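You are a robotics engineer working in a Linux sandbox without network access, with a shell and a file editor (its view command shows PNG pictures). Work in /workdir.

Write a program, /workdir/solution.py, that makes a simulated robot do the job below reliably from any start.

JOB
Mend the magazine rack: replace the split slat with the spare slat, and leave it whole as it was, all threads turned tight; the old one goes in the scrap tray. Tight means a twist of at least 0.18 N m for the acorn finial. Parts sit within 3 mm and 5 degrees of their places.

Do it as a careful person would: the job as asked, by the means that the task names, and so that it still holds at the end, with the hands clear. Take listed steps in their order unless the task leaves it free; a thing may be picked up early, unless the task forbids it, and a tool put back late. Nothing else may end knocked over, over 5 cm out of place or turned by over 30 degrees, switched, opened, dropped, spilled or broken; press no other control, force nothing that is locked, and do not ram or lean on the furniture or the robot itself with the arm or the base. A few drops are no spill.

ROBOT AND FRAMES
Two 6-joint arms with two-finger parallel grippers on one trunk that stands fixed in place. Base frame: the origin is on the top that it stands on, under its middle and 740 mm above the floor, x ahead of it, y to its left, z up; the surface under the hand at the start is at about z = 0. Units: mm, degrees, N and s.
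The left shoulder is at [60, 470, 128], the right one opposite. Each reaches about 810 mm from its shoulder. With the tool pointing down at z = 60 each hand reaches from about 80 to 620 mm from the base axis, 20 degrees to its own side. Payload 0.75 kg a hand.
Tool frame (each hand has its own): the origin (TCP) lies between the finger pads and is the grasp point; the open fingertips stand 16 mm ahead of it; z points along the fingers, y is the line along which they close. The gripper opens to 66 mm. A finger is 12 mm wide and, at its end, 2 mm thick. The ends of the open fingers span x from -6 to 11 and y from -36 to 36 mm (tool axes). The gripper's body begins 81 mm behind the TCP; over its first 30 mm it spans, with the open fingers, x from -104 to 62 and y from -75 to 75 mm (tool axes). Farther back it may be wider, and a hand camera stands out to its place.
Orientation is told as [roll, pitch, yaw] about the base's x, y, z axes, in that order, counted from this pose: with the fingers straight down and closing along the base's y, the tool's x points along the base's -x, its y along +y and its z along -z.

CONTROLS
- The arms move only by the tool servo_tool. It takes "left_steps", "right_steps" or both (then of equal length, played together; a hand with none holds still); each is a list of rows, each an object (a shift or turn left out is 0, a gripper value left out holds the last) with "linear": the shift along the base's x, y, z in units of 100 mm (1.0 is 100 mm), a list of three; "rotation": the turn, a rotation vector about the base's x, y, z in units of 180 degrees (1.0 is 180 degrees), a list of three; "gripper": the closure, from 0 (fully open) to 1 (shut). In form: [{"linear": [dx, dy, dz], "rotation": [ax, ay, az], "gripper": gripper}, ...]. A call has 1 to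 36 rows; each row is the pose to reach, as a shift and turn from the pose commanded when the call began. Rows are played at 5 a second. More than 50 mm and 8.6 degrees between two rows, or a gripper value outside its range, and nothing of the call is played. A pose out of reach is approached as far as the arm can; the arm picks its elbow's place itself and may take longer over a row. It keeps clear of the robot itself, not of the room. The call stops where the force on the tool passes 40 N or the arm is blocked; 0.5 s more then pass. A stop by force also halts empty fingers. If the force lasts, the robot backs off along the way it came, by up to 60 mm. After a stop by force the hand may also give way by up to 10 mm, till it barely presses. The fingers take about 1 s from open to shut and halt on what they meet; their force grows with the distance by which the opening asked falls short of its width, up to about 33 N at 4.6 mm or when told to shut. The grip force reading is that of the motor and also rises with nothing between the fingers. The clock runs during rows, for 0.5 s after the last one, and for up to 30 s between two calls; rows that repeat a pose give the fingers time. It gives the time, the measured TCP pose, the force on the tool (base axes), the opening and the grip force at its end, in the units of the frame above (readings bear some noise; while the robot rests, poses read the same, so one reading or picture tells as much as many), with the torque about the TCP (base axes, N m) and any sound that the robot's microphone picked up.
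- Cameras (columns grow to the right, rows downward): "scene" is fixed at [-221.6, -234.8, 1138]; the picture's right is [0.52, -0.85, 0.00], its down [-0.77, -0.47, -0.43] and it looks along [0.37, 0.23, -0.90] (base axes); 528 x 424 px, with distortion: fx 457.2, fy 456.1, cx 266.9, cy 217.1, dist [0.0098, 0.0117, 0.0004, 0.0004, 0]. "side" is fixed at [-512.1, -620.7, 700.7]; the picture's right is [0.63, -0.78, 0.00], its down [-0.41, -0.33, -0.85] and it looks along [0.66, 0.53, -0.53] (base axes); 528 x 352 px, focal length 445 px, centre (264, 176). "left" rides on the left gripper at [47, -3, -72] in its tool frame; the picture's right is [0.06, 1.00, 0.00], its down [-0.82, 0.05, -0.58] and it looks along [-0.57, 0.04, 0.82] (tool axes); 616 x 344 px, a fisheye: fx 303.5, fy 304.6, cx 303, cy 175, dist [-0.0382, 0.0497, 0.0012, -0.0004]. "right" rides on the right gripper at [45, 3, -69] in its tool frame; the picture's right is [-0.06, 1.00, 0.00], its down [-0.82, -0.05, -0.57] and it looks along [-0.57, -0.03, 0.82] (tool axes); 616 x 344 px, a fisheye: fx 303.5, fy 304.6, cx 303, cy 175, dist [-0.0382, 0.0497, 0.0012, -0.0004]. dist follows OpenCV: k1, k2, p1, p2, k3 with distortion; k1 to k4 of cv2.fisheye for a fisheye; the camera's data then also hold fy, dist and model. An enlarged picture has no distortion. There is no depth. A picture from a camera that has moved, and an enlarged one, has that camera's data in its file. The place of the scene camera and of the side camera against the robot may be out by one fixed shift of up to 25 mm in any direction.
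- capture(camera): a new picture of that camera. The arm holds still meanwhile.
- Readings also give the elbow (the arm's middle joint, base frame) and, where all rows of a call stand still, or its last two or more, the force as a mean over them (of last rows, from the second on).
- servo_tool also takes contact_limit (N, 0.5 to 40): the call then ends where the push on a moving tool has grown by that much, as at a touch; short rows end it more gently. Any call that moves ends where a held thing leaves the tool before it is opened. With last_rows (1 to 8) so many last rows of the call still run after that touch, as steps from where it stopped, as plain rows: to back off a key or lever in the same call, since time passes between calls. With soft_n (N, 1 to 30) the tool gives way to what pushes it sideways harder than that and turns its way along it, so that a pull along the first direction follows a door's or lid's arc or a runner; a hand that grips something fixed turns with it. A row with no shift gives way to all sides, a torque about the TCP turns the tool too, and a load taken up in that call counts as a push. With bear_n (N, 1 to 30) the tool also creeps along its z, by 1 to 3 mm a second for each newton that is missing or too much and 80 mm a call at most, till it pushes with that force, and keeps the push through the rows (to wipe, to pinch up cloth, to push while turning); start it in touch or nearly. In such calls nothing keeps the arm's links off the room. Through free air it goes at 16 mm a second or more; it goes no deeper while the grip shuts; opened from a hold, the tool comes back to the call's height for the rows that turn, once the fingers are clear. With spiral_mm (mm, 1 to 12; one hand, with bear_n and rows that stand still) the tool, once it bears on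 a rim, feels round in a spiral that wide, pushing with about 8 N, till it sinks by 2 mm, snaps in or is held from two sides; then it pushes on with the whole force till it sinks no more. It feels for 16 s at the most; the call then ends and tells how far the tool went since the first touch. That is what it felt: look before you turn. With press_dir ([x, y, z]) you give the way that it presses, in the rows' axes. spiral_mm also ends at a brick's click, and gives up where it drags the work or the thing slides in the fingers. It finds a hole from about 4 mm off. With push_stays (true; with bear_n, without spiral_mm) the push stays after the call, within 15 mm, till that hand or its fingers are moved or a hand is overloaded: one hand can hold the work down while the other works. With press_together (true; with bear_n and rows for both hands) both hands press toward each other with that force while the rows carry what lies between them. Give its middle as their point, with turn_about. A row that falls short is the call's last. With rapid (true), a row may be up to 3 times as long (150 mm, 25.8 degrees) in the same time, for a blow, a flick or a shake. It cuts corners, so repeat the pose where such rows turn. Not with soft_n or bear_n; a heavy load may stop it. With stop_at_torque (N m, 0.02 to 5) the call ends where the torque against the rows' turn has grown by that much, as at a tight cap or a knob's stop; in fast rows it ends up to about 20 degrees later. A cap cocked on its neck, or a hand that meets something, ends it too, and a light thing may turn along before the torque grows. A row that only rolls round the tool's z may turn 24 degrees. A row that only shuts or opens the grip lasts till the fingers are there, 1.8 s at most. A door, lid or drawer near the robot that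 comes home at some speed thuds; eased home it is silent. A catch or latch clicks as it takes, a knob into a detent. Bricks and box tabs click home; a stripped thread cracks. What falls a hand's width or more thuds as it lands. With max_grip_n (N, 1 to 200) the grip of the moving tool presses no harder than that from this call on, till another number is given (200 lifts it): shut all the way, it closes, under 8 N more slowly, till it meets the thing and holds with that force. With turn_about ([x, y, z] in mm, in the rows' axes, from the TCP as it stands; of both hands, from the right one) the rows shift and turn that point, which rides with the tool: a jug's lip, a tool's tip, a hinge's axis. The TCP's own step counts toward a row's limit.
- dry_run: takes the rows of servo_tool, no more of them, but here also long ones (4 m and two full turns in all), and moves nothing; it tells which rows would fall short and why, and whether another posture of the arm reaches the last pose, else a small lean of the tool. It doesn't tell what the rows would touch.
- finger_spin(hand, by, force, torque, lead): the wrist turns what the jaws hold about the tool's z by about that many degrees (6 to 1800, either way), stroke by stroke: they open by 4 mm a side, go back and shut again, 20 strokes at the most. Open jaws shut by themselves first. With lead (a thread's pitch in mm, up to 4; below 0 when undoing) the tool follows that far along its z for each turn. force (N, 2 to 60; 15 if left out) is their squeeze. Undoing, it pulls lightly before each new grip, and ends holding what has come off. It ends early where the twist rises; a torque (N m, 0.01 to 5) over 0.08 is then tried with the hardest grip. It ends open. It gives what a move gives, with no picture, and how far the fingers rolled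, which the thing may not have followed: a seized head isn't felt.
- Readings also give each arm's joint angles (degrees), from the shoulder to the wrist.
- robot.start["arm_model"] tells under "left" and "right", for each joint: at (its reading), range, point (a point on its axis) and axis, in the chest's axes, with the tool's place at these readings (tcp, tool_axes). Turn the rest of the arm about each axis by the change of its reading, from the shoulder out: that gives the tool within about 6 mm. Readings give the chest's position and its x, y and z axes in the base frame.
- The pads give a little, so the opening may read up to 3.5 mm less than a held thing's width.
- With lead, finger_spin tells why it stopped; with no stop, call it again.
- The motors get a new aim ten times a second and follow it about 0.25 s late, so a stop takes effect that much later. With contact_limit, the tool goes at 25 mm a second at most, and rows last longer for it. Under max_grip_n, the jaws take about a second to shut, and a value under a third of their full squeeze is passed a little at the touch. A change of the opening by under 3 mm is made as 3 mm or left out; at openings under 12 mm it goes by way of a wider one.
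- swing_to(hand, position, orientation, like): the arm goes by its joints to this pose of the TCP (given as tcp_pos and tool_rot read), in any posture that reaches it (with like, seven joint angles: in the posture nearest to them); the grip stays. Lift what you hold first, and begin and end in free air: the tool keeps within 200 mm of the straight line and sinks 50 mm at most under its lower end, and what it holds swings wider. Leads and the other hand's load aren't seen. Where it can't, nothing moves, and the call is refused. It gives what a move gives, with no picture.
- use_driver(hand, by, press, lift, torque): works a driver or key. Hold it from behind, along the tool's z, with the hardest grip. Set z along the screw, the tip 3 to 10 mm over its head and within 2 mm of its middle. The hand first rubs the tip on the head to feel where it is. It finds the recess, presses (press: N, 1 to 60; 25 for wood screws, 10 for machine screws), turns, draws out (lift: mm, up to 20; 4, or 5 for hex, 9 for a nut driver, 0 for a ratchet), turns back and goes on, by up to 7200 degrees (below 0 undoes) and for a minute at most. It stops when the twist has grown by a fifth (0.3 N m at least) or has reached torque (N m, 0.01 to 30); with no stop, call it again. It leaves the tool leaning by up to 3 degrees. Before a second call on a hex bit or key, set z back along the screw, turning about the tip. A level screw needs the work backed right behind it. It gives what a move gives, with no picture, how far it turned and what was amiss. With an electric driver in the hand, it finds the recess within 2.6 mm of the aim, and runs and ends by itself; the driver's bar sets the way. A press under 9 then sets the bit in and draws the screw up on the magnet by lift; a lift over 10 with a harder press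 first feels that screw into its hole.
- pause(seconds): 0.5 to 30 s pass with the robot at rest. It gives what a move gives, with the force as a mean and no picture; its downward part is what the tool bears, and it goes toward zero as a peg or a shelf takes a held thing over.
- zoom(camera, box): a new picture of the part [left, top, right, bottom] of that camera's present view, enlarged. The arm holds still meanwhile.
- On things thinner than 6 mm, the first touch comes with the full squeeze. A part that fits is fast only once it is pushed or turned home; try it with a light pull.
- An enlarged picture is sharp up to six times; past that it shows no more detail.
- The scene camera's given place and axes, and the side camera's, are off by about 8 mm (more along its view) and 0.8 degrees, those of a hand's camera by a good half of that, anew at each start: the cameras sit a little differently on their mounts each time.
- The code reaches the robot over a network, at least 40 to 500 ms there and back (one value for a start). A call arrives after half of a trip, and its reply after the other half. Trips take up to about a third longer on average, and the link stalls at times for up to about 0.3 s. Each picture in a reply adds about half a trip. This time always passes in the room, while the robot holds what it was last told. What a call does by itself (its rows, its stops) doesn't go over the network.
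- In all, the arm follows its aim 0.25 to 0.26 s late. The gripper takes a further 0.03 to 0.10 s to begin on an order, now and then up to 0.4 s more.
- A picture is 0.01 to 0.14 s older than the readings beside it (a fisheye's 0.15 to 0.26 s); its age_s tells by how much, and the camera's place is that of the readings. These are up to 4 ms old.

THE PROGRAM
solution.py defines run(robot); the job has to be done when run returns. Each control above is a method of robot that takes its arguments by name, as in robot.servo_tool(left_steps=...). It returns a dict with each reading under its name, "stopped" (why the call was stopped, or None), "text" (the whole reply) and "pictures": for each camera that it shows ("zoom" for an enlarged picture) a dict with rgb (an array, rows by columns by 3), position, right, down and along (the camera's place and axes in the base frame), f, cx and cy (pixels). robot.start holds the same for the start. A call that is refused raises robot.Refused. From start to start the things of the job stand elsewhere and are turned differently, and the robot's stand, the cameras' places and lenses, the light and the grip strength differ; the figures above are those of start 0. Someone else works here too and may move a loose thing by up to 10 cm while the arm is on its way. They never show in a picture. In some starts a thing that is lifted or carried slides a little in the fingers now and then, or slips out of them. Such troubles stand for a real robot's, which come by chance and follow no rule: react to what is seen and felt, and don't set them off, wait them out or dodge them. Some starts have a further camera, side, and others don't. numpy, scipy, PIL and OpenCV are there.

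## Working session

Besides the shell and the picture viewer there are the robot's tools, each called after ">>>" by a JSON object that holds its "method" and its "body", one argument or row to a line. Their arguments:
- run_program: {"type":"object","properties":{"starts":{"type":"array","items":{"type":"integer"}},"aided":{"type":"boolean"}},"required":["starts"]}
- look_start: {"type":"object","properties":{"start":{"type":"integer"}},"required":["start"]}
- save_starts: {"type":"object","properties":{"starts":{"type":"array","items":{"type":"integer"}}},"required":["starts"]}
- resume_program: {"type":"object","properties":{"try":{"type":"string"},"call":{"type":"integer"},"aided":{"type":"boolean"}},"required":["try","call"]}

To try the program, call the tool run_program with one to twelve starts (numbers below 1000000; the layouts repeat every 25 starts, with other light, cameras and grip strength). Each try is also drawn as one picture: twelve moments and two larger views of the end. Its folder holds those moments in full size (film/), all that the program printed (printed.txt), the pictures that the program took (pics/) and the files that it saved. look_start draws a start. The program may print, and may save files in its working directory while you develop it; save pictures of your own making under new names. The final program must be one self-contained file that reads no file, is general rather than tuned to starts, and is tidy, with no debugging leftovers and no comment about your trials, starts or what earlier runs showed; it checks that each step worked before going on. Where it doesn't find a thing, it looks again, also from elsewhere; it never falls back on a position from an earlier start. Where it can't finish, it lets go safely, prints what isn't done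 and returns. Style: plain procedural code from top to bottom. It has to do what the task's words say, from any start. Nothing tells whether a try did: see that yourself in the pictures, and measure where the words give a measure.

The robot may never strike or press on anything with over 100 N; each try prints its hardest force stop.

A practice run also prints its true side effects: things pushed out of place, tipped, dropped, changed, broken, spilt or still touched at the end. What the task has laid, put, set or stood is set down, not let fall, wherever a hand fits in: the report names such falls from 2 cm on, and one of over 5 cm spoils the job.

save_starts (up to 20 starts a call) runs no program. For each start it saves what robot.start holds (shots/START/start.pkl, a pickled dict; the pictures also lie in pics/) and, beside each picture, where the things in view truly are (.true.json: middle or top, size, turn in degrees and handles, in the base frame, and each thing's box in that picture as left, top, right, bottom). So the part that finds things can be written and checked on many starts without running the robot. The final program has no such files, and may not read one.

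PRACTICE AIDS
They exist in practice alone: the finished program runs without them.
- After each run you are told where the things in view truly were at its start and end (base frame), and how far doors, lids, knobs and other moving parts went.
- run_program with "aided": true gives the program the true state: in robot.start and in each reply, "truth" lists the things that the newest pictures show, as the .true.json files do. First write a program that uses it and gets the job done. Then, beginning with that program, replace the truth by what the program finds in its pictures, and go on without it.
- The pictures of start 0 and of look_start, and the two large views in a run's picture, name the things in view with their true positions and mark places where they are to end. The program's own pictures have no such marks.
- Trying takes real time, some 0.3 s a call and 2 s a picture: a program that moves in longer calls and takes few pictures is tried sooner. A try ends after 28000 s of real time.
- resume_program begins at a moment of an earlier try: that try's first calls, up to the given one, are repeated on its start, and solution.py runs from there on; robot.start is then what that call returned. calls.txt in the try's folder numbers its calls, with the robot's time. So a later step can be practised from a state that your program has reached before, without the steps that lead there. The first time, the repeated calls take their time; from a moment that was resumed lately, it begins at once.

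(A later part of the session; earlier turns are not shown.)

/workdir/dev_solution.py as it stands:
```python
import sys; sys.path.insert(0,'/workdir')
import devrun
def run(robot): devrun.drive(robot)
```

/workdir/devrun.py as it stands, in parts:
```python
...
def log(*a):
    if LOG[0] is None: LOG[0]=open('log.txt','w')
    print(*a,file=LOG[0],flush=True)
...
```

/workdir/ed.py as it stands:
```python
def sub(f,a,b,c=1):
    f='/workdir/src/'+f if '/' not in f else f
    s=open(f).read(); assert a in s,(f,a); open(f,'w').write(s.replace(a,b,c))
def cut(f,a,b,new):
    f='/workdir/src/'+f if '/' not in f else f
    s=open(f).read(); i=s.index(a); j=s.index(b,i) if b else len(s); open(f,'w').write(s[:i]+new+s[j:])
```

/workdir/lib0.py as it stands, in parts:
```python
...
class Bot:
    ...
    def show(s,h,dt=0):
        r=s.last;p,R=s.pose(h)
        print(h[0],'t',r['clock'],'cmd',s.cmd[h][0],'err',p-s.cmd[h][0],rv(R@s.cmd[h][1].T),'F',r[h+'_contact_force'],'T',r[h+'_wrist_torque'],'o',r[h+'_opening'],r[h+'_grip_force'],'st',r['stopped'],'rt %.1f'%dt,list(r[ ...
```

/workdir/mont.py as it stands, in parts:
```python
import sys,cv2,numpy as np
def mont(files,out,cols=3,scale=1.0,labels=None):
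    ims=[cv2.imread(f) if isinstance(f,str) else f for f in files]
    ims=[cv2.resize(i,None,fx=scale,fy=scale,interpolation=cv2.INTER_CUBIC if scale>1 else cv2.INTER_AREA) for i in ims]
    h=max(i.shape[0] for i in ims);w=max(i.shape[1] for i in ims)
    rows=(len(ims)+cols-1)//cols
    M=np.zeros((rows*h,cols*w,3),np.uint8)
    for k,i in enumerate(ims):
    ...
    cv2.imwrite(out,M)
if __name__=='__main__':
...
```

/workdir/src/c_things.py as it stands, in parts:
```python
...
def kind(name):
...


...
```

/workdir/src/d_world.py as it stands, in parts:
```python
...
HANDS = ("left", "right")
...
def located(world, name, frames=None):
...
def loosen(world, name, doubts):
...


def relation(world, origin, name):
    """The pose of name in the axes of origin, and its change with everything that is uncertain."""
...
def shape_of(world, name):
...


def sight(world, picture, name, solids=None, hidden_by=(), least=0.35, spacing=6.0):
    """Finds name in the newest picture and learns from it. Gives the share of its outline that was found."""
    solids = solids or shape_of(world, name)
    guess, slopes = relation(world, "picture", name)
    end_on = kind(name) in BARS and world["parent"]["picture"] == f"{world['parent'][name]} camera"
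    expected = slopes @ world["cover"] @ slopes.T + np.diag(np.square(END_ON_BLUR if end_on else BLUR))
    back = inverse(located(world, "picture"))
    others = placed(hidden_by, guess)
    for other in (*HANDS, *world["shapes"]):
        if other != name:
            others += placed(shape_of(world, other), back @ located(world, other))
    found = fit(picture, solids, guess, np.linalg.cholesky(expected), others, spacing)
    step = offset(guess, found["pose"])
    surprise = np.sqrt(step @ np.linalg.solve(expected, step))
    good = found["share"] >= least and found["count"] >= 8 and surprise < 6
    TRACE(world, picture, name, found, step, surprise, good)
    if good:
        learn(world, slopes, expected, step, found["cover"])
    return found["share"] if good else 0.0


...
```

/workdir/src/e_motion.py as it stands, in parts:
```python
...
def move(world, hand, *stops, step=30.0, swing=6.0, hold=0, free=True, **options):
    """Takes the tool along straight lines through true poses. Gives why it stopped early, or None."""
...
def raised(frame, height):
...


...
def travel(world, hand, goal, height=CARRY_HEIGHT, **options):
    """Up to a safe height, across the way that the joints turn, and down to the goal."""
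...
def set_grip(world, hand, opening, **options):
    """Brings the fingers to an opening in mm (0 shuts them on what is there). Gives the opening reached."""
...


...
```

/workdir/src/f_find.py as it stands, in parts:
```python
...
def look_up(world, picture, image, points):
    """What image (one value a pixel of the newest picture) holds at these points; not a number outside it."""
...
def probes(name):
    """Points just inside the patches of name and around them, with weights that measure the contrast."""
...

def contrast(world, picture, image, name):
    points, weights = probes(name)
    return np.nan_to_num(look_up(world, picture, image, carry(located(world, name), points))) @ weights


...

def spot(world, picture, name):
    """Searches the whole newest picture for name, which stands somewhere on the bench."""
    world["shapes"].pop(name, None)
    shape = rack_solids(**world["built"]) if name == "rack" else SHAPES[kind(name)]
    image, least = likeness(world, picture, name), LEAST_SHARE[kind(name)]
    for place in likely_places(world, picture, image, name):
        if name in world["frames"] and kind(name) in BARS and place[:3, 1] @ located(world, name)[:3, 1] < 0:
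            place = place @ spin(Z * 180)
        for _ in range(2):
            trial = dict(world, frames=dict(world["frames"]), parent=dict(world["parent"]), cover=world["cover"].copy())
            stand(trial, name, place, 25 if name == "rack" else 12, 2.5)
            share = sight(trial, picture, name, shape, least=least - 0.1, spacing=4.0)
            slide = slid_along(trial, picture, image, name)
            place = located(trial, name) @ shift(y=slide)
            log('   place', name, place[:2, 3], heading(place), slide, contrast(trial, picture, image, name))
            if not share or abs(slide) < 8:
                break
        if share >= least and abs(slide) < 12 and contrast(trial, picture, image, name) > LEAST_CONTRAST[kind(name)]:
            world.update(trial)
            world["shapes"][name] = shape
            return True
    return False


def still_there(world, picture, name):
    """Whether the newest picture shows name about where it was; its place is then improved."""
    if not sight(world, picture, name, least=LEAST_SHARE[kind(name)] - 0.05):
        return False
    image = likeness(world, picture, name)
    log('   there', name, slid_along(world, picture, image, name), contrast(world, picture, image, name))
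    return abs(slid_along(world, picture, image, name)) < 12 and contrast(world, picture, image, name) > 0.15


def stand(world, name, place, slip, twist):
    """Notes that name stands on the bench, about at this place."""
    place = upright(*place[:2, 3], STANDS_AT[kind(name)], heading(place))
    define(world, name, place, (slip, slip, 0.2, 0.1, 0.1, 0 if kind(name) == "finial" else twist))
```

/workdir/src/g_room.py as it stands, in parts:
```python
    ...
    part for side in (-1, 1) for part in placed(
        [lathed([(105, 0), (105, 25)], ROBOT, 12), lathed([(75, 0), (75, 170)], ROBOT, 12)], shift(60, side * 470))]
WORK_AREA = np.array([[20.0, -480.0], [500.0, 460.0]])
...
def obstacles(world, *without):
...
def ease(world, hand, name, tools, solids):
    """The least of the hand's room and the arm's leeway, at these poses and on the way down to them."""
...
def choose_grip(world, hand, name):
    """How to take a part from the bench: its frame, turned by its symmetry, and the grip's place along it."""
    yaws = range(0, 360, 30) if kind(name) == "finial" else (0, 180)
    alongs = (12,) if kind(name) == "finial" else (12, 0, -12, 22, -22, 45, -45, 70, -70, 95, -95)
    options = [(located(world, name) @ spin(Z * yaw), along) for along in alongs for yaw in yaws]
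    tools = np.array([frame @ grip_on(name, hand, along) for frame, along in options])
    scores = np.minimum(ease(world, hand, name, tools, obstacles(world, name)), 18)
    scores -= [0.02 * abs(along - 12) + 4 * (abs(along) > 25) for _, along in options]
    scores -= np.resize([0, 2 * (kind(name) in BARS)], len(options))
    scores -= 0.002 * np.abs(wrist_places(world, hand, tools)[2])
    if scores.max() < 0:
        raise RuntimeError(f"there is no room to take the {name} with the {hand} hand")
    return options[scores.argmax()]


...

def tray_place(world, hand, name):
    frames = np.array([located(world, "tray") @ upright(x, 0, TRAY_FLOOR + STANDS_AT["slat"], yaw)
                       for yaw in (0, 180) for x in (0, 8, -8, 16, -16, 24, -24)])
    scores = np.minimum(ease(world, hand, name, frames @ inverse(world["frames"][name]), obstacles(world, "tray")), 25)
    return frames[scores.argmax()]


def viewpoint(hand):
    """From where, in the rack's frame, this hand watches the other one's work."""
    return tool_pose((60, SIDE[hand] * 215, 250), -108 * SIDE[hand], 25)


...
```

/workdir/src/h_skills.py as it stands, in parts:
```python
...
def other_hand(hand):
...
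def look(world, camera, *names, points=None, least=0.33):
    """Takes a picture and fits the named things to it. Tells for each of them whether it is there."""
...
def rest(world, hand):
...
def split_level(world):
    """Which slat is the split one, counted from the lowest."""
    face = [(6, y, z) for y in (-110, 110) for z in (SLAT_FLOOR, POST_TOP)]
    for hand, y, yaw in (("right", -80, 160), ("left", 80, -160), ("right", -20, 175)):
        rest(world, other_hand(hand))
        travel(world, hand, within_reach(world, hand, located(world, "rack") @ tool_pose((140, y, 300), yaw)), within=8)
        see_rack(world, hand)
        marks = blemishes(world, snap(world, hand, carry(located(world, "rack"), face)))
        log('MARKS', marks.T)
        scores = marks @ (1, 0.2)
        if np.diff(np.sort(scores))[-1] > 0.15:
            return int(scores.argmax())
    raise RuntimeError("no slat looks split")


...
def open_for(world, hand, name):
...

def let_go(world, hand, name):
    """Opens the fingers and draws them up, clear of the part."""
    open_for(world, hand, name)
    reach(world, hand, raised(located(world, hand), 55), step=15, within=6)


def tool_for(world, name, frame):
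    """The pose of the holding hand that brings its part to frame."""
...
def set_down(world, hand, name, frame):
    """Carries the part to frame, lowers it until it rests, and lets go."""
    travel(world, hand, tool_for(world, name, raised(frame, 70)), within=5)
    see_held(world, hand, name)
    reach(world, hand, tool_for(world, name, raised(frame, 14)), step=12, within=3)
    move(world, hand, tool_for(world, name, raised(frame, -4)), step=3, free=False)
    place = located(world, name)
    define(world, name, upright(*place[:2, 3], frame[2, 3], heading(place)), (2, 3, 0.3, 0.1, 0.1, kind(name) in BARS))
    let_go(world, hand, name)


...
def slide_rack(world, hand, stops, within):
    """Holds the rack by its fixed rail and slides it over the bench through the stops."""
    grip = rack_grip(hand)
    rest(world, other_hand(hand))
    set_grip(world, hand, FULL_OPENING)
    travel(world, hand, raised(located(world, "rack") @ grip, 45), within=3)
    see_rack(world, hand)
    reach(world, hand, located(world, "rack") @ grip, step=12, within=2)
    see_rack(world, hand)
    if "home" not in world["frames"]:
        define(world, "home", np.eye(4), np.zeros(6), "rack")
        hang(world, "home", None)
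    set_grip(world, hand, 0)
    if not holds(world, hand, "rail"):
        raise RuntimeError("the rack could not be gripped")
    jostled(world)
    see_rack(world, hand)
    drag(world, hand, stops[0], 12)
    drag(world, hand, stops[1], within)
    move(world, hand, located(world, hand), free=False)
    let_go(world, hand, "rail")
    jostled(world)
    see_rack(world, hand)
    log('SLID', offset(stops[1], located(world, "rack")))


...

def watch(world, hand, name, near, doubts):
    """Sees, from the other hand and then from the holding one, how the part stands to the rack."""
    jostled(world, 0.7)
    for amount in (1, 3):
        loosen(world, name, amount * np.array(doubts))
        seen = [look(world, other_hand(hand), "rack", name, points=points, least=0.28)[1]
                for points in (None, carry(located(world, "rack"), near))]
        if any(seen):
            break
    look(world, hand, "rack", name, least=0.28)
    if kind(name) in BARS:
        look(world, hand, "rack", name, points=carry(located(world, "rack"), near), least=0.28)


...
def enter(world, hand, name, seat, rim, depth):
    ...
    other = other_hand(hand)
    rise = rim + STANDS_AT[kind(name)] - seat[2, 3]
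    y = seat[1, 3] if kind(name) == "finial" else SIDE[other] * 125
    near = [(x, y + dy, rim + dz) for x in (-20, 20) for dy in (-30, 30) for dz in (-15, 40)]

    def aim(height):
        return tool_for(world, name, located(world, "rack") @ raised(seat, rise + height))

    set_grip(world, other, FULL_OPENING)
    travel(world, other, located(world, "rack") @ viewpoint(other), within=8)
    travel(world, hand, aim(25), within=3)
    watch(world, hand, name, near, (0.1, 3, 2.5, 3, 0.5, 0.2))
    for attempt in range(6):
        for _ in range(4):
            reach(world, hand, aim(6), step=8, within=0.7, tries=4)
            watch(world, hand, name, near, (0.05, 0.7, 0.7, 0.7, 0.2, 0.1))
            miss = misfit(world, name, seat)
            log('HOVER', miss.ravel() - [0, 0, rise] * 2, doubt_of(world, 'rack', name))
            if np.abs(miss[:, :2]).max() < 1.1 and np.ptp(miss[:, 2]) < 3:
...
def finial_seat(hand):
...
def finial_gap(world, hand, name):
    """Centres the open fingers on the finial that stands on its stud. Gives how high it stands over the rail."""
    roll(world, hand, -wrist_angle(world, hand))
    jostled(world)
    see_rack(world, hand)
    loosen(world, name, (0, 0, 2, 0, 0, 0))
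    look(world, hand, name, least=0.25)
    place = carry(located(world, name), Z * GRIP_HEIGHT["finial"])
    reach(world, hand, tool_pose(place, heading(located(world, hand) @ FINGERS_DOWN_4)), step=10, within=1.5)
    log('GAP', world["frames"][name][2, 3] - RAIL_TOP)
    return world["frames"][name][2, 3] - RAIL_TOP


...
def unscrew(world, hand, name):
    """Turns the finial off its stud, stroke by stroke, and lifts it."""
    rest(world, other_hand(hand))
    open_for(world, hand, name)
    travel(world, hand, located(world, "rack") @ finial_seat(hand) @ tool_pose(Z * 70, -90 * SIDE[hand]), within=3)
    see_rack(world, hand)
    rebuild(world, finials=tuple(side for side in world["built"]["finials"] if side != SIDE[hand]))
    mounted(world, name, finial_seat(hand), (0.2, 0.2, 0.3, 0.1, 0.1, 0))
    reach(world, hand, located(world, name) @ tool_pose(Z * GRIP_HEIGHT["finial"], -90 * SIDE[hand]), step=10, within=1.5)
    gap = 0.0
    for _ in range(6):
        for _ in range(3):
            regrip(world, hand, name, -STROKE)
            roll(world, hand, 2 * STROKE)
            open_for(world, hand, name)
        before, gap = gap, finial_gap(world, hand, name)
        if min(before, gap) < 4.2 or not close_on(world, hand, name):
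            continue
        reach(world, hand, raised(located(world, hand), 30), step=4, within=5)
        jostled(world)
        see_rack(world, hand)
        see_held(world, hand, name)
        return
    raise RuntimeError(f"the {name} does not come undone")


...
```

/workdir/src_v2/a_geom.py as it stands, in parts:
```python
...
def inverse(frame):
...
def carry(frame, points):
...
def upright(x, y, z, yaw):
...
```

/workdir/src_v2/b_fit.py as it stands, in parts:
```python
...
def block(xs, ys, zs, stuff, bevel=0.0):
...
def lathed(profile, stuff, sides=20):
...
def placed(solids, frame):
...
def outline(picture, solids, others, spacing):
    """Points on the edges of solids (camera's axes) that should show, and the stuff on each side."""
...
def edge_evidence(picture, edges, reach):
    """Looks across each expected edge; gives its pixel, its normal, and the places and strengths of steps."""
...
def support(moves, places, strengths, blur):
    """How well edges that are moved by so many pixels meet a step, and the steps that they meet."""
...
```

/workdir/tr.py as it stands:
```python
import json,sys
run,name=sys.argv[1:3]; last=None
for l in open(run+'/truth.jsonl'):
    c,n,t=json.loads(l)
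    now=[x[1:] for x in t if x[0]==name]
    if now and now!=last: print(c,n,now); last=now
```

```bash
cd /workdir && cp dev_solution.py solution.py && cp -r src src_v3 && cat > e1.py <<'E'
from ed import *
cut('f_find.py','def contrast(','def spot(','''def contrast(world, picture, image, name, least_shown=1.0):
    """How much more name looks like its stuff than its surroundings do; less if too little of it shows."""
    points, weights = probes(name)
    values = look_up(world, picture, image, carry(located(world, name), points))
    shown = weights[np.isfinite(values) & (weights > 0)].sum()
    return np.nan_to_num(values) @ weights / max(shown, least_shown)


def slid_along(world, picture, name):
    """How far a bar lies along its own length from where it is thought to be, judged by where its sides show."""
    if kind(name) not in BARS:
        return 0.0
    width, _, height = SHAPES[kind(name)][0]["ends"].max((0, 1))
    frame = relation(world, "picture", name)[0]
    endless = block((-width, width), (-300, 300), (-height, height), PATCHES[kind(name)][0], 0.6)
    edges = outline(picture, placed([endless], frame), in_the_way(world, name), 2.0)
    rim = edges["before"] != edges["behind"]
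    if rim.sum() < 20:
        return 0.0
    match = support(np.zeros(len(rim)), *edge_evidence(picture, edges, 4)[2:], 1.5)[0][rim]
    ys, slides = carry(inverse(frame), edges["points"][rim])[:, 1], np.arange(-140, 141, 2.0)
    length = BULK[kind(name)]["ends"][..., 1].max()
    scores = (np.abs(ys - slides[:, None]) < length) @ (match - 0.3) - 0.04 * np.abs(slides)
    return slides[scores.argmax()]


''')
sub('f_find.py','slide = slid_along(trial, picture, image, name)','slide = slid_along(trial, picture, name)')
cut('f_find.py',"    log('   there'",'def stand(','''    log('   there', name, slid_along(world, picture, name), contrast(world, picture, image, name, 0.2))
    return abs(slid_along(world, picture, name)) < 12 and contrast(world, picture, image, name, 0.2) > 0.15


''')
sub('d_world.py','''    back = inverse(located(world, "picture"))
    others = placed(hidden_by, guess)
    for other in (*HANDS, *world["shapes"]):
        if other != name:
            others += placed(shape_of(world, other), back @ located(world, other))
    found = fit(picture, solids, guess, np.linalg.cholesky(expected), others, spacing)''','''    found = fit(picture, solids, guess, np.linalg.cholesky(expected), placed(hidden_by, guess) + in_the_way(world, name), spacing)''')
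sub('d_world.py','def sight(world','''def in_the_way(world, name):
    """The solids of all but name, in the axes of the newest picture."""
    back = inverse(located(world, "picture"))
    return [part for other in (*HANDS, *world["shapes"]) if other != name
            for part in placed(shape_of(world, other), back @ located(world, other))]


def sight(world''')
sub('g_room.py','lathed([(75, 0), (75, 170)], ROBOT, 12)','lathed([(100, 0), (100, 180), (85, 260)], ROBOT, 16)')
sub('g_room.py','4 * (abs(along) > 25)','11 * (abs(along) > 25)')
sub('g_room.py','''    if scores.max() < 0:
        raise''','''    if scores.max() < -1000:
        raise''')
sub('g_room.py','''    scores = np.minimum(ease(world, hand, name, tools, obstacles(world, name)), 18)
''','''    scores = np.minimum(ease(world, hand, name, tools, obstacles(world, name)), 18)
    if scores.max() < 0:
        raise RuntimeError(f"there is no room to take the {name} with the {hand} hand")
    scores -= 100 * (scores < 0)
''')
cut('g_room.py','    if scores.max() < -1000','    return options[','')
cut('g_room.py','def tray_place','def viewpoint','''def tray_place(world, hand, name):
    options = [(x, yaw) for x in (0, 6, -6, 12, -12) for yaw in (0, 180)]
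    frames = np.array([located(world, "tray") @ upright(x, 0, TRAY_FLOOR + STANDS_AT["slat"], yaw) for x, yaw in options])
    scores = np.minimum(ease(world, hand, name, frames @ inverse(world["frames"][name]), obstacles(world, "tray")), 12)
    return frames[np.argmax(scores - [0.3 * abs(x) for x, _ in options])]


''')
sub('h_skills.py','''    move(world, hand, tool_for(world, name, raised(frame, -4)), step=3, free=False)
''','''    move(world, hand, tool_for(world, name, raised(frame, -3.5)), step=3, free=False)
    relax(world, hand)
''')
sub('h_skills.py','''    move(world, hand, located(world, hand), free=False)
    let_go(world, hand, "rail")''','''    relax(world, hand)
    let_go(world, hand, "rail")''')
sub('h_skills.py','def let_go(','''def relax(world, hand):
    """Takes the strain out of the arm, so that it does not spring when the fingers open."""
    move(world, hand, located(world, hand), free=False)


def let_go(''')
E
python3 e1.py; for s in 4 9 17 21 5 8; do python3 tr.py runs/021_start$s "acorn finial" | grep -o "23[0-9]\.0\]" | sort | uniq -c | tr '\n' ' '; echo; done; grep -n "HOVER\|DOWN\|GAP\|STROKE" runs/019_start0/log.txt | head -20; sed -n '/^def move/,/^def reach/p' src/e_motion.py | head -3
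```

```text
     45 231.0]       3 232.0]       5 233.0]       6 234.0]       2 235.0]       2 236.0]      27 237.0] 
     63 231.0]       5 232.0]       7 233.0]       5 234.0]       3 235.0]       5 236.0]      34 237.0]       3 238.0]       1 239.0] 
     45 231.0]       5 232.0]       7 233.0]       4 234.0]       4 235.0]       2 236.0]      26 237.0]       3 238.0]       1 239.0] 
     50 231.0]       3 232.0]       8 233.0]       3 234.0]       3 235.0]       4 236.0]      11 237.0] 
     61 231.0]       2 232.0]       4 233.0]       2 234.0]       2 235.0]       2 236.0]      26 237.0]       5 238.0] 
     39 231.0]       3 232.0]       7 233.0]       4 234.0]       2 235.0]       3 236.0]      13 237.0]       2 238.0] 
35:HOVER [-0.47  0.07  5.7  -0.47  0.07  5.7 ] [0.32 0.29 0.2  0.55 0.39 0.3 ]
43:DOWN [-0.82  0.13 -4.46 -0.82  0.13 -4.46]
def move(world, hand, *stops, step=30.0, swing=6.0, hold=0, free=True, **options):
    """Takes the tool along straight lines through true poses. Gives why it stopped early, or None."""
    lags = world["lag"][hand].copy()
```

```bash
cd /workdir && cat > e2.py <<'E'
from ed import *
sub('h_skills.py','''def watch(world''','''def stand_by(world, hand):
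    """Brings this hand to where it watches the other one's work on the rack."""
    set_grip(world, hand, FULL_OPENING)
    travel(world, hand, located(world, "rack") @ viewpoint(hand), within=8)


def watch(world''')
sub('h_skills.py','''    set_grip(world, other, FULL_OPENING)
    travel(world, other, located(world, "rack") @ viewpoint(other), within=8)
    travel(world, hand, aim(25)''','''    stand_by(world, other)
    travel(world, hand, aim(25)''')
sub('h_skills.py','''    loosen(world, name, (0, 0, 2, 0, 0, 0))
    look(world, hand, name, least=0.25)
    place =''','''    loosen(world, name, (0, 0, 2, 0, 0, 0))
    for points in (None, carry(located(world, name), [(-25, 0, -20), (25, 0, 45)])):
        look(world, other_hand(hand), "rack", name, points=points, least=0.28)
    place =''')
sub('h_skills.py','''    rest(world, other_hand(hand))
    open_for(world, hand, name)
    travel(world, hand, located(world, "rack") @ finial_seat(hand)''','''    stand_by(world, other_hand(hand))
    open_for(world, hand, name)
    travel(world, hand, located(world, "rack") @ finial_seat(hand)''')
sub('h_skills.py','if min(before, gap) < 4.2 or not','if before < 3.8 or gap > before + 1.8 or not')
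E
python3 e2.py; python3 -c "import devrun"
```

```text
(no output)
```

>>> {"method": "run_program", "body": {
  "starts": [4,8,17,21],
  "aided": true
}}

```text
start 4: the program ran to its end; ended at 217 s after 121 calls; force stops 0; side effects: wr frame was pushed out of place; wr finial1 is still touched; picture: runs/023_start4/film.png
truly, at the start (base frame, mm): ash slat middle [78.0, -100.0, 56.0], turned -90.0 degrees; ash slat middle [78.0, -100.0, 81.0], turned -90.0 degrees; spare slat middle [75.0, -330.0, 12.0], turned -169.0 degrees; ash slat middle [78.0, -100.0, 131.0], turned -90.0 degrees; ash slat middle [78.0, -100.0, 156.0], turned -90.0 degrees; ash slat middle [78.0, -100.0, 181.0], turned -90.0 degrees; top rail middle [78.0, -100.0, 204.0], turned -90.0 degrees; acorn finial middle [78.0, 36.0, 231.0], turned -90.0 degrees; acorn finial middle [78.0, -236.0, 231.0], turned -90.0 degrees; split slat middle [78.0, -100.0, 106.0], turned -90.0 degrees; scrap top [130.0, 210.0, 4.0], turned -90.0 degrees; leaflet middle [475.0, -359.0, 133.0], turned -93.0 degrees; magazine rack middle [141.0, -100.0, 125.0], turned -90.0 degrees; carpenter pencil middle [539.0, 407.0, 4.0], turned -84.0 degrees
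truly, at the end (base frame, mm): ash slat middle [203.0, -17.0, 56.0], turned -90.0 degrees; ash slat middle [203.0, -17.0, 81.0], turned -90.0 degrees; spare slat middle [75.0, -330.0, 12.0], turned -169.0 degrees; ash slat middle [203.0, -17.0, 131.0], turned -90.0 degrees; ash slat middle [203.0, -18.0, 156.0], turned -90.0 degrees; ash slat middle [203.0, -18.0, 181.0], turned -90.0 degrees; top rail middle [203.0, -17.0, 204.0], turned -90.0 degrees; acorn finial middle [202.0, 119.0, 231.0], turned -90.0 degrees; acorn finial middle [203.0, -153.0, 237.0], turned 21.0 degrees; split slat middle [203.0, -17.0, 106.0], turned -90.0 degrees; scrap top [130.0, 210.0, 4.0], turned -90.0 degrees; magazine rack middle [266.0, -17.0, 125.0], turned -90.0 degrees; scrap tray middle [130.0, 210.0, 18.0], turned -90.0 degrees; leaflet middle [475.0, -359.0, 133.0], turned -93.0 degrees; carpenter pencil middle [539.0, 407.0, 4.0], turned -84.0 degrees
FAILED step 3 call 121 RuntimeError('the right finial could not be gripped')

start 8: the program ran to its end; ended at 227 s after 138 calls; force stops 0; side effects: wr frame was pushed out of place; wr finial1 is still touched; picture: runs/023_start8/film.png
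truly, at the start (base frame, mm): ash slat middle [128.0, -50.0, 56.0], turned -90.0 degrees; ash slat middle [128.0, -50.0, 81.0], turned -90.0 degrees; spare slat middle [248.0, -274.0, 12.0], turned 168.0 degrees; ash slat middle [128.0, -50.0, 131.0], turned -90.0 degrees; ash slat middle [128.0, -50.0, 156.0], turned -90.0 degrees; ash slat middle [128.0, -50.0, 181.0], turned -90.0 degrees; top rail middle [128.0, -50.0, 204.0], turned -90.0 degrees; acorn finial middle [128.0, 86.0, 231.0], turned -90.0 degrees; acorn finial middle [128.0, -186.0, 231.0], turned -90.0 degrees; split slat middle [128.0, -50.0, 106.0], turned -90.0 degrees; scrap top [180.0, 260.0, 4.0], turned -90.0 degrees; magazine rack middle [191.0, -50.0, 125.0], turned -90.0 degrees; leaflet middle [520.0, -453.0, 133.0], turned -89.0 degrees; scrap tray middle [180.0, 260.0, 18.0], turned -90.0 degrees
truly, at the end (base frame, mm): ash slat middle [199.0, -4.0, 56.0], turned -90.0 degrees; ash slat middle [199.0, -4.0, 81.0], turned -90.0 degrees; spare slat middle [248.0, -274.0, 12.0], turned 168.0 degrees; ash slat middle [199.0, -4.0, 131.0], turned -90.0 degrees; ash slat middle [199.0, -4.0, 156.0], turned -90.0 degrees; ash slat middle [199.0, -4.0, 181.0], turned -90.0 degrees; top rail middle [199.0, -4.0, 204.0], turned -90.0 degrees; acorn finial middle [199.0, 132.0, 231.0], turned -90.0 degrees; acorn finial middle [199.0, -140.0, 237.0], turned 82.0 degrees; split slat middle [199.0, -4.0, 106.0], turned -90.0 degrees; scrap top [180.0, 260.0, 4.0], turned -90.0 degrees; magazine rack middle [262.0, -4.0, 125.0], turned -90.0 degrees; scrap tray middle [180.0, 260.0, 18.0], turned -90.0 degrees
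FAILED step 3 call 138 RuntimeError('the right finial could not be gripped')

start 17: the program ran to its end; ended at 849 s after 495 calls; force stops 0; side effects: wr frame was pushed out of place; picture: runs/023_start17/film.png
truly, at the start (base frame, mm): ash slat middle [78.0, -50.0, 56.0], turned -90.0 degrees; ash slat middle [78.0, -50.0, 81.0], turned -90.0 degrees; spare slat middle [54.0, -287.0, 12.0], turned 20.0 degrees; ash slat middle [78.0, -50.0, 131.0], turned -90.0 degrees; ash slat middle [78.0, -50.0, 156.0], turned -90.0 degrees; ash slat middle [78.0, -50.0, 181.0], turned -90.0 degrees; top rail middle [78.0, -50.0, 204.0], turned -90.0 degrees; acorn finial middle [78.0, 86.0, 231.0], turned -90.0 degrees; acorn finial middle [78.0, -186.0, 231.0], turned -90.0 degrees; split slat middle [78.0, -50.0, 106.0], turned -90.0 degrees; scrap top [130.0, 260.0, 4.0], turned -90.0 degrees; leaflet middle [445.0, -301.0, 133.0], turned -80.0 degrees; carpenter pencil middle [539.0, 457.0, 4.0], turned -84.0 degrees; magazine rack middle [141.0, -50.0, 125.0], turned -90.0 degrees; scrap tray middle [130.0, 260.0, 18.0], turned -90.0 degrees
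truly, at the end (base frame, mm): ash slat middle [175.0, -19.0, 56.0], turned -102.0 degrees; ash slat middle [175.0, -20.0, 81.0], turned -102.0 degrees; spare slat middle [175.0, -19.0, 106.0], turned -102.0 degrees; ash slat middle [175.0, -20.0, 131.0], turned -102.0 degrees; ash slat middle [392.0, 140.0, 12.0], turned -91.0 degrees; ash slat middle [371.0, 440.0, 12.0], turned 0.0 degrees; top rail middle [464.0, 224.0, 8.0], turned -91.0 degrees; acorn finial middle [381.0, 321.0, 19.0], turned -131.0 degrees; acorn finial middle [295.0, -374.0, 19.0], turned 79.0 degrees; split slat middle [126.0, 260.0, 16.0], turned 180.0 degrees; scrap top [130.0, 260.0, 4.0], turned -90.0 degrees; magazine rack middle [236.0, -33.0, 125.0], turned -102.0 degrees; scrap tray middle [130.0, 260.0, 18.0], turned -90.0 degrees; leaflet middle [445.0, -301.0, 133.0], turned -80.0 degrees; carpenter pencil middle [539.0, 457.0, 4.0], turned -84.0 degrees
FAILED step 12 call 495 RuntimeError('the level 4 slat could not be picked up')

start 21: the program ran to its end; ended at 688 s after 322 calls; force stops 0; side effects: wr frame was pushed out of place; picture: runs/023_start21/film.png
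truly, at the start (base frame, mm): ash slat middle [78.0, -50.0, 56.0], turned -90.0 degrees; ash slat middle [78.0, -50.0, 81.0], turned -90.0 degrees; spare slat middle [106.0, -330.0, 12.0], turned -11.0 degrees; ash slat middle [78.0, -50.0, 131.0], turned -90.0 degrees; ash slat middle [78.0, -50.0, 156.0], turned -90.0 degrees; top rail middle [78.0, -50.0, 204.0], turned -90.0 degrees; acorn finial middle [78.0, 86.0, 231.0], turned -90.0 degrees; acorn finial middle [78.0, -186.0, 231.0], turned -90.0 degrees; split slat middle [78.0, -50.0, 106.0], turned -90.0 degrees; scrap top [130.0, 260.0, 4.0], turned -90.0 degrees; leaflet middle [384.0, -330.0, 133.0], turned -79.0 degrees; magazine rack middle [141.0, -50.0, 125.0], turned -90.0 degrees; carpenter pencil middle [539.0, 457.0, 4.0], turned -84.0 degrees; scrap tray middle [130.0, 260.0, 18.0], turned -90.0 degrees
truly, at the end (base frame, mm): ash slat middle [190.0, 18.0, 56.0], turned -83.0 degrees; ash slat middle [190.0, 18.0, 81.0], turned -83.0 degrees; spare slat middle [109.0, -328.0, 12.0], turned -11.0 degrees; ash slat middle [298.0, 379.0, 12.0], turned 0.0 degrees; ash slat middle [403.0, 138.0, 12.0], turned -90.0 degrees; ash slat middle [369.0, 428.0, 12.0], turned -1.0 degrees; top rail middle [462.0, 223.0, 8.0], turned -90.0 degrees; acorn finial middle [379.0, 320.0, 19.0], turned -115.0 degrees; acorn finial middle [207.0, -278.0, 19.0], turned 122.0 degrees; split slat middle [128.0, 276.0, 16.0], turned 180.0 degrees; scrap top [130.0, 271.0, 4.0], turned -90.0 degrees; scrap tray middle [130.0, 271.0, 18.0], turned -90.0 degrees; leaflet middle [384.0, -330.0, 133.0], turned -79.0 degrees; magazine rack middle [253.0, 26.0, 125.0], turned -83.0 degrees; carpenter pencil middle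 [539.0, 457.0, 4.0], turned -84.0 degrees
FAILED step 10 call 322 LookupError('the spare slat slipped out of the fingers')
```

```bash
cd /workdir && sed -n '/STEP 3/,$p' runs/023_start4/log.txt | cut -c1-190 | head -60; grep -h "GAP" runs/023_start{8,17,21}/log.txt | tr '\n' ' '
```

```text
=== STEP 3 remove_finial ('right',) call 56 clock 90.1
mv 96 l [258.6 194.5 249.9] err [-0.2  1.   2.8] [-0.4 -0.6 -0.3] dq [-0.1 -0.5  0.   0.  -0.  -0.5] F [6.9, -6.2, 4.8] o 65.9  
mv 99 r [ 198.2 -156.4  282. ] err [-0.3 -1.1  2.1] [ 0.3 -0.3 -0.2] dq [ 0.1 -0.4  0.1 -0.2 -0.1  0.2] F [5.4, 10.4, 7.4] o 49.9  
  see 042 right camera f303 rack share 0.61 n 260 step [ 1.82 -0.47  0.6   0.07 -0.25  0.06] sur 2.0 sd [0.31 0.26 0.3  0.07 0.09 0.06] 
mv 101 r [ 198.7 -156.7  237. ] err [-1.1 -0.6  0.9] [ 0.3 -0.1 -0.3] dq [ 0.1 -0.4  0.3 -0.  -0.2  0.4] F [4.4, 10.3, 4.8] o 49.9  
mv 102 r [ 198.7 -156.7  237. ] err [-0.3 -1.   0. ] [-0.2  0.1  0.2] dq [-0.1 -0.1  0.1  0.1  0.2 -0.3] F [-3.5, -7.4, -5.5] o 49.9  
  see 043 right camera f303 rack share 0.66 n 211 step [ 3.33  0.33  0.31 -0.11 -0.21 -0.52] sur 2.4 sd [0.26 0.26 0.28 0.08 0.08 0.08] 
  see 044 left camera f303 rack share 0.52 n 272 step [-1.3   0.52  0.32  0.05  0.01  0.71] sur 3.5 sd [0.27 0.33 0.27 0.07 0.09 0.07] 
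  see 045 left camera f303 right finial share 0.19 n 7 step [ 0.02  0.01  1.11 -0.01  0.    0.  ] sur 0.5 sd [0.44 0.41 1.03 0.14 0.15 0.1 ] REJECTED
  see 046 left camera f2137 rack share 0.53 n 87 step [ 1.57 -0.36 -0.5   0.01 -0.04  0.19] sur 3.1 sd [0.32 0.42 0.16 0.06 0.1  0.07] 
  see 047 left camera f2137 right finial share 0.28 n 28 step [-0.62 -0.01  2.44 -0.01 -0.08 -0.04] sur 2.1 sd [0.11 0.45 0.12 0.12 0.13 0.08] REJECTED
mv 136 r [ 199.5 -156.3  237.1] err [ 0.6 -0.1  0.6] [-0.3 -0.2 -0.1] dq [ 0.   0.1 -0.3 -0.2  0.3  0.1] F [2.7, 6.1, 5.2] o 50.2  
GAP 0.0
  see 048 right camera f303 rack share 0.63 n 192 step [ 0.66  1.1   0.58  0.02 -0.1   0.24] sur 1.4 sd [0.25 0.25 0.29 0.08 0.08 0.08] 
  see 049 left camera f303 rack share 0.50 n 265 step [-0.61 -0.41  0.44  0.03  0.04 -0.01] sur 1.2 sd [0.25 0.31 0.26 0.07 0.09 0.07] 
  see 050 left camera f303 right finial share 0.19 n 6 step [ 0.02 -0.01 -0.21  0.    0.    0.  ] sur 0.1 sd [0.43 0.4  1.14 0.13 0.14 0.09] REJECTED
  see 051 left camera f2141 rack share 0.53 n 86 step [ 1.27 -0.31 -0.46 -0.01 -0.05  0.1 ] sur 2.6 sd [0.3  0.4  0.15 0.06 0.09 0.07] 
  see 052 left camera f2141 right finial share 0.12 n 12 step [ 0.39 -0.08  2.21  0.01  0.05  0.03] sur 1.4 sd [0.14 0.44 0.2  0.12 0.13 0.08] REJECTED
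mv 169 r [ 200.3 -155.7  237.1] err [-1.  -1.  -1.4] [-0.3  0.1 -0.1] dq [ 0.1 -0.1  0.3  0.   0.   0.2] F [-3.1, -6.8, -3.6] o 50.6  
mv 170 r [ 200.3 -155.7  237.1] err [ 0.2  1.3 -0.1] [-0.1  0.1 -0.1] dq [ 0.1  0.3 -0.3  0.   0.1  0.1] F [-2.9, -5.2, -2.8] o 50.6  
GAP 0.0
  see 053 right camera f303 rack share 0.64 n 205 step [ 2.15  2.79  0.49 -0.04 -0.14 -0.16] sur 2.5 sd [0.26 0.25 0.27 0.07 0.08 0.08] 
  see 054 left camera f303 rack share 0.50 n 264 step [-0.78  0.32  0.27  0.02  0.03  0.11] sur 1.3 sd [0.24 0.3  0.25 0.07 0.08 0.07] 
  see 055 left camera f303 right finial share 0.18 n 7 step [ 0.01 -0.    0.29 -0.    0.    0.  ] sur 0.1 sd [0.42 0.4  1.04 0.13 0.14 0.09] REJECTED
  see 056 left camera f2171 rack share 0.54 n 86 step [ 1.3  -0.35 -0.34 -0.01 -0.03  0.12] sur 2.7 sd [0.29 0.4  0.14 0.05 0.09 0.06] 
  see 057 left camera f2171 right finial share 0.09 n 9 step [ 0.01  0.01  2.21 -0.    0.01  0.  ] sur 0.6 sd [0.15 0.44 0.18 0.12 0.13 0.08] REJECTED
mv 204 r [ 201.4 -153.1  237.1] err [ 0.6  0.2 -0.5] [ 0.   0.1 -0. ] dq [-0.1  0.1  0.   0.1 -0.1 -0.1] F [-0.7, -1.7, 0.1] o 50.6  
GAP 0.0
Traceback (most recent call last):
  File "/workdir/devrun.py", line 72, in drive
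    try: G['mend'](w); print('DONE clock',w['reading']['clock'])
         ~~~~~~~~~^^^
  File "/workdir/src/i_job.py", line 85, in mend
    remove_finial(world, hand)
    ~~~~~~~~~~~~~^^^^^^^^^^^^^
  File "/workdir/devrun.py", line 65, in g
    r=f(world,*a)
  File "/workdir/src/i_job.py", line 32, in remove_finial
    unscrew(world, hand, hand + " finial")
    ~~~~~~~^^^^^^^^^^^^^^^^^^^^^^^^^^^^^^^
  File "/workdir/src/h_skills.py", line 445, in unscrew
    regrip(world, hand, name, -STROKE)
    ~~~~~~^^^^^^^^^^^^^^^^^^^^^^^^^^^^
  File "/workdir/src/h_skills.py", line 430, in regrip
    raise RuntimeError(f"the {name} could not be gripped")
RuntimeError: the right finial could not be gripped

SAVED fail clock 217.0
GAP 0.0 GAP 0.0 GAP 0.0 GAP 0.0 GAP 0.0 GAP 0.0 GAP 6.019737019972297 GAP 6.184421177788124 GAP 2.1846111373202177 GAP 5.0168113472844595 GAP 6.1159699602008 GAP 2.133316728313389 GAP 4.7011049978367225 GAP 5.982136185134124 GAP 2.4600828586099226 GAP 5.032836661775292 GAP 6.13265504650991 
```

```bash
cd /workdir && sed -n '/STEP 12/,$p' runs/023_start17/log.txt | cut -c1-190 | head -30; echo; sed -n '/STEP 9/,$p' runs/023_start21/log.txt | cut -c1-190 | tail -50
```

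```text
=== STEP 12 fit_slat ('left', 'level 4 slat', 4) call 427 clock 719.3
mv 726 l [393.5 154.4 110.4] err [ 0.5  0.6 -2.4] [0.1 0.3 0.3] dq [-0.1  0.3  0.   0.1 -0.   0. ] F [-3.0, 1.9, 1.7] o 34.7  
  see 204 left camera f303 level 4 slat share 0.50 n 33 step [-0.69  1.05 -0.05  0.    0.   -0.03] sur 0.2 sd [0.2  1.73 0.63 0.17 0.18 0.22] 
   there level 4 slat 0.0 0.4112411358010243
mv 728 l [392.8 155.5  55.4] err [-0.1  0.1 -0.9] [-0.   0.3  0.1] dq [-0.1  0.1 -0.   0.2  0.1 -0. ] F [0.4, 0.4, 4.2] o 34.7  
  see 205 left camera f303 level 4 slat share 0.57 n 47 step [ 0.48 -1.09  0.02 -0.02  0.   -0.03] sur 0.6 sd [0.11 1.92 0.59 0.17 0.18 0.13] 
   there level 4 slat 0.0 0.35608308831133934
mv 729 l [393.3 154.4  20.4] err [0.8 0.6 0.3] [-0.1  0.   0.2] dq [-0.2 -0.  -0.   0.2 -0.  -0.1] F [1.4, -0.5, 4.5] o 34.7  
  see 206 left camera f303 level 4 slat share 0.58 n 52 step [ 0.21 -0.61 -0.24 -0.01  0.01  0.03] sur 0.5 sd [0.09 2.4  0.46 0.17 0.18 0.1 ] 
   there level 4 slat -2.0 0.13486722899343523
  see 207 left camera f303 level 4 slat share 0.05 n 6 step [-7.33  4.27 -0.03  0.01  0.   -1.29] sur 0.9 sd [0.58 5.9  0.51 0.17 0.18 0.47] REJECTED
   place level 4 slat [413.39 241.9 ] -14.0 138.0 0.38046222769010524
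  see 208 left camera f303 level 4 slat share 0.07 n 10 step [-10.01   2.22  -0.02  -0.    -0.     0.24] sur 0.9 sd [0.83 0.76 0.53 0.17 0.17 0.41] REJECTED
   place level 4 slat [341.03 -56.2 ] -14.0 -128.0 0.4151202038073769
  see 209 left camera f303 level 4 slat share 0.03 n 2 step [-10.06   0.09  -0.01   0.     0.    -0.21] sur 0.8 sd [0.86 6.32 0.71 0.17 0.17 0.56] REJECTED
   place level 4 slat [693.26  37.71] 54.0 -140.0 0.35625942939749133
  see 210 left camera f303 level 4 slat share 0.13 n 7 step [-16.31  -0.7    0.02   0.     0.     1.26] sur 1.4 sd [1.31 2.14 0.6  0.17 0.18 0.62] REJECTED
   place level 4 slat [ 317.36 -111.25] -18.0 -138.0 0.35023367141301814
mv 733 l [394.1 155.1  74.7] err [-0.1 -0.2 -0.5] [ 0.2 -0.  -0.1] dq [ 0.1  0.1 -0.1 -0.2  0.1  0. ] F [2.7, -1.9, -6.2] o 34.7  
mv 738 r [ 250. -400.  340.] err [ 0.6  0.6 -1. ] [ 0.1  0.1 -0.1] dq [-0.1  0.1  0.1  0.2 -0.2  0. ] F [-4.5, -1.7, -6.8] o 65.7  
mv 745 l [323.4 141.9 340. ] err [ 1.  -0.8 -1.8] [0.1 0.2 0. ] dq [-0.1  0.3 -0.1  0.1  0.  -0. ] F [-8.6, 12.5, -11.6] o 65.7  
  see 211 left camera f303 rack share 0.63 n 130 step [-0.33  1.09 -0.94  0.11 -0.12  0.05] sur 1.6 sd [0.31 0.58 0.65 0.15 0.1  0.1 ] 
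  see 212 left camera f303 leaflet share 0.82 n 21 step [-0.05 -0.55  0.3  -0.02 -0.01  0.04] sur 0.6 sd [0.74 0.91 1.15 0.17 0.15 0.22] 
  see 213 left camera f303 level 4 slat share 0.42 n 43 step [-4.1  -1.84 -0.01 -0.   -0.   -0.49] sur 0.4 sd [0.45 7.   0.67 0.18 0.16 0.37] 
   place level 4 slat [391.34 142.18] -0.4907178682691113 -68.0 0.548572151209765
  see 214 left camera f303 level 4 slat share 0.56 n 47 step [ 0.08  1.48 -0.   -0.   -0.    0.15] sur 0.1 sd [0.47 2.07 0.63 0.18 0.16 0.35] 
   place level 4 slat [391.43 143.65] -0.3441563918137011 0.0 0.590143352546371
  see 215 left camera f303 level 4 slat share 0.56 n 47 step [-4.54 -0.24 -0.01 -0.   -0.   -0.33] sur 0.4 sd [0.47 2.   0.63 0.18 0.16 0.35] 
   place level 4 slat [391.49 143.77] -0.32712114491942035 0.0 0.5906658304425387
  see 216 left camera f303 level 4 slat share 0.42 n 31 step [-4.91 -1.29 -0.01 -0.   -0.   -0.38] sur 0.4 sd [0.66 7.5  0.63 0.18 0.16 0.54] 

mv 633 l [192.6  33.9 154.2] err [-0.7  0.4 -0.9] [ 0.2  0.1 -0. ] dq [ 0.   0.   0.1  0.1  0.  -0. ] F [0.4, -2.0, 4.9] o 34.9  
  see 112 left camera f303 rack share 0.62 n 141 step [-0.05 -0.01  0.39  0.01 -0.04  0.24] sur 1.2 sd [0.2  0.62 0.31 0.11 0.09 0.08] 
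mv 636 l [192.5  33.8 114.3] err [-0.5  0.2 -0.5] [ 0.3  0.1 -0.2] dq [ 0.   0.2 -0.2  0.1  0.4 -0.2] F [1.1, -1.6, 4.1] o 34.9  
  see 113 left camera f303 rack share 0.61 n 120 step [-0.   -0.03  0.41  0.   -0.07 -0.01] sur 1.1 sd [0.18 0.59 0.29 0.11 0.09 0.06] 
mv 644 l [192.2  34.4 252.7] err [ 0.6  0.3 -3. ] [ 0.3 -0.2  0.4] dq [ 0.1  0.1  0.5 -0.3 -0.3  0.4] F [-3.5, 10.9, -6.8] o 10.9  
  see 114 left camera f303 rack share 0.61 n 75 step [ 0.16  0.28 -0.39  0.02  0.05 -0.14] sur 0.9 sd [0.38 0.71 0.38 0.12 0.1  0.19] 
mv 652 l [143.3 269.  221.3] err [2.5 1.1 1. ] [-0.  -0.9 -0.1] dq [-0.1 -0.3 -0.2 -0.7 -0.1 -0.2] F [2.9, -3.4, 4.2] o 10.9  
  see 115 left camera f303 tray share 0.52 n 30 step [-0.36  0.12 -0.39  0.04 -0.01 -0.14] sur 0.6 sd [0.43 3.19 0.59 0.19 0.19 0.42] 
   there tray 0.0 0.5841476132415911
mv 656 l [143.3 269.2  91.2] err [ 1.8 -0.2  0.3] [-0.2 -0.4 -0.1] dq [-0.1 -0.1 -0.1 -0.3 -0.1 -0.2] F [0.8, -1.0, 4.6] o 10.9  
  see 116 left camera f303 split slat share 0.74 n 57 step [ 0.06  0.14 -0.43 -0.42  0.1   0.13] sur 0.7 sd [0.15 2.07 0.52 0.42 0.96 0.09] 
mv 659 l [143.2 269.2  35.6] err [0.5 0.4 0.9] [ 0.1 -0.3 -0.2] dq [ 0.1 -0.2 -0.1 -0.4  0.2  0.1] F [1.5, -1.7, 5.1] o 10.9  
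mv 661 l [143.2 269.2  18.1] err [ 0.6 -1.1  4.1] [-0.4 -0.3 -0.1] dq [ 0.1 -0.8 -0.2 -0.2  0.6  0.2] F [-0.7, 4.4, 24.7] o 10.9  
mv 662 l [143.7 268.1  22.3] err [-0.  -0.3  0.1] [-0.1  0.   0.1] dq [-0.  -0.   0.   0.1 -0.1  0. ] F [-0.5, 0.8, 9.3] o 10.9  
mv 666 l [143.2 267.6  77.5] err [ 2.8 -0.7  1.9] [-0.  -0.7  0.4] dq [-0.1 -0.2 -0.4 -0.6  0.   0.7] F [0.1, -0.7, -6.5] o 34.9  
SAVED step09 clock 665.5
   at call 312
=== STEP 10 fit_slat ('right', 'spare slat', 2) call 312 clock 665.5
mv 675 r [ 205.9 -346.4  110.4] err [0.2 1.4 1. ] [ 0.  -0.3  0.2] dq [ 0.4 -0.1 -0.2 -0.1 -0.1  0.3] F [0.8, 1.4, 4.5] o 35.0  
  see 117 right camera f303 spare slat share 0.66 n 54 step [ 0.43  1.68  0.11  0.01  0.   -0.17] sur 0.3 sd [0.17 3.09 0.72 0.19 0.19 0.14] 
   there spare slat 0.0 0.9521452883035756
mv 678 r [ 204.4 -346.    55.4] err [0.5 0.9 1.1] [ 0.1 -0.4  0.3] dq [ 0.3 -0.2 -0.1 -0.2 -0.   0.1] F [0.0, 0.8, 4.7] o 35.0  
  see 118 right camera f303 spare slat share 0.70 n 71 step [ 0.14 -0.8   0.2   0.02  0.    0.05] sur 0.4 sd [0.15 0.59 0.6  0.18 0.19 0.09] 
   there spare slat 2.0 0.8544601515704848
mv 680 r [ 205.2 -345.9   20.4] err [0.7 1.1 1.2] [ 0.1 -0.5  0. ] dq [ 0.3 -0.4 -0.  -0.1 -0.1  0.3] F [1.2, 0.7, 4.2] o 35.0  
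  see 119 right camera f303 spare slat share 0.65 n 77 step [-0.08 -0.4   0.4  -0.02  0.02 -0.07] sur 0.7 sd [0.15 0.33 0.4  0.16 0.19 0.08] 
   there spare slat 0.0 0.7889078924593587
STOPPED call 321 stopped in row 7 (right hand): the held thing left the tool; the commanded pose is now the measured one
mv 685 r [ 205.6 -344.9   61. ] err [ 0.9 -0.2  1.9] [ 0.3 -0.8 -0.3] dq [-0.  -0.8  0.2 -0.1 -0.2  0.3] F [-0.8, 0.6, -0.2] o 0.0 stopped in row 7 (right hand): the held thing left the tool
Traceback (most recent call last):
  File "/workdir/devrun.py", line 72, in drive
    try: G['mend'](w); print('DONE clock',w['reading']['clock'])
         ~~~~~~~~~^^^
  File "/workdir/src/i_job.py", line 90, in mend
    fit_slat(world, "right", "spare slat", split)
    ~~~~~~~~^^^^^^^^^^^^^^^^^^^^^^^^^^^^^^^^^^^^^
  File "/workdir/devrun.py", line 65, in g
    r=f(world,*a)
  File "/workdir/src/i_job.py", line 56, in fit_slat
    along = take_from_bench(world, hand, name)
  File "/workdir/src/h_skills.py", line 205, in take_from_bench
    reach(world, hand, raised(located(world, hand), 40), step=8, within=6)
    ~~~~~^^^^^^^^^^^^^^^^^^^^^^^^^^^^^^^^^^^^^^^^^^^^^^^^^^^^^^^^^^^^^^^^^
  File "/workdir/src/e_motion.py", line 143, in reach
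    stopped = move(world, hand, *stops, hold=1, **options)
  File "/workdir/src/e_motion.py", line 137, in move
    raise LookupError(f"the {name} slipped out of the fingers")
LookupError: the spare slat slipped out of the fingers

SAVED fail clock 687.4
```

```bash
cd /workdir && python3 tr.py runs/023_start21 "scrap tray"; python3 tr.py runs/023_start21 "split slat" | tail -7; python3 tr.py runs/023_start21 "spare slat" | tail; python3 mont.py v/a.png 2 1.0 runs/023_start4/fit047.jpg runs/023_start4/fit052.jpg runs/023_start21/fit116.jpg runs/023_start21/fit119.jpg runs/023_start17/fit206.jpg runs/023_start17/fit213.jpg
```

```text
1 0 [[[130.0, 260.0, 18.0], -90.0, 0]]
309 116 [[[130.0, 260.0, 17.0], -90.0, 0]]
310 116 [[[130.0, 260.0, 18.0], -90.0, 0]]
311 116 [[[130.0, 271.0, 18.0], -90.0, 0]]
194 79 [[[190.0, 18.0, 106.0], -83.0, 0]]
302 113 [[[191.0, 19.0, 244.0], -83.0, 0]]
304 114 [[[131.0, 267.0, 216.0], 180.0, 1]]
306 115 [[[130.0, 267.0, 85.0], 180.0, 1]]
308 116 [[[128.0, 267.0, 30.0], 179.0, 1]]
309 116 [[[128.0, 265.0, 16.0], 180.0, 0]]
311 116 [[[128.0, 276.0, 16.0], 180.0, 0]]
1 0 [[[106.0, -330.0, 12.0], -11.0, 0]]
321 119 [[[109.0, -328.0, 12.0], -11.0, 0]]
```

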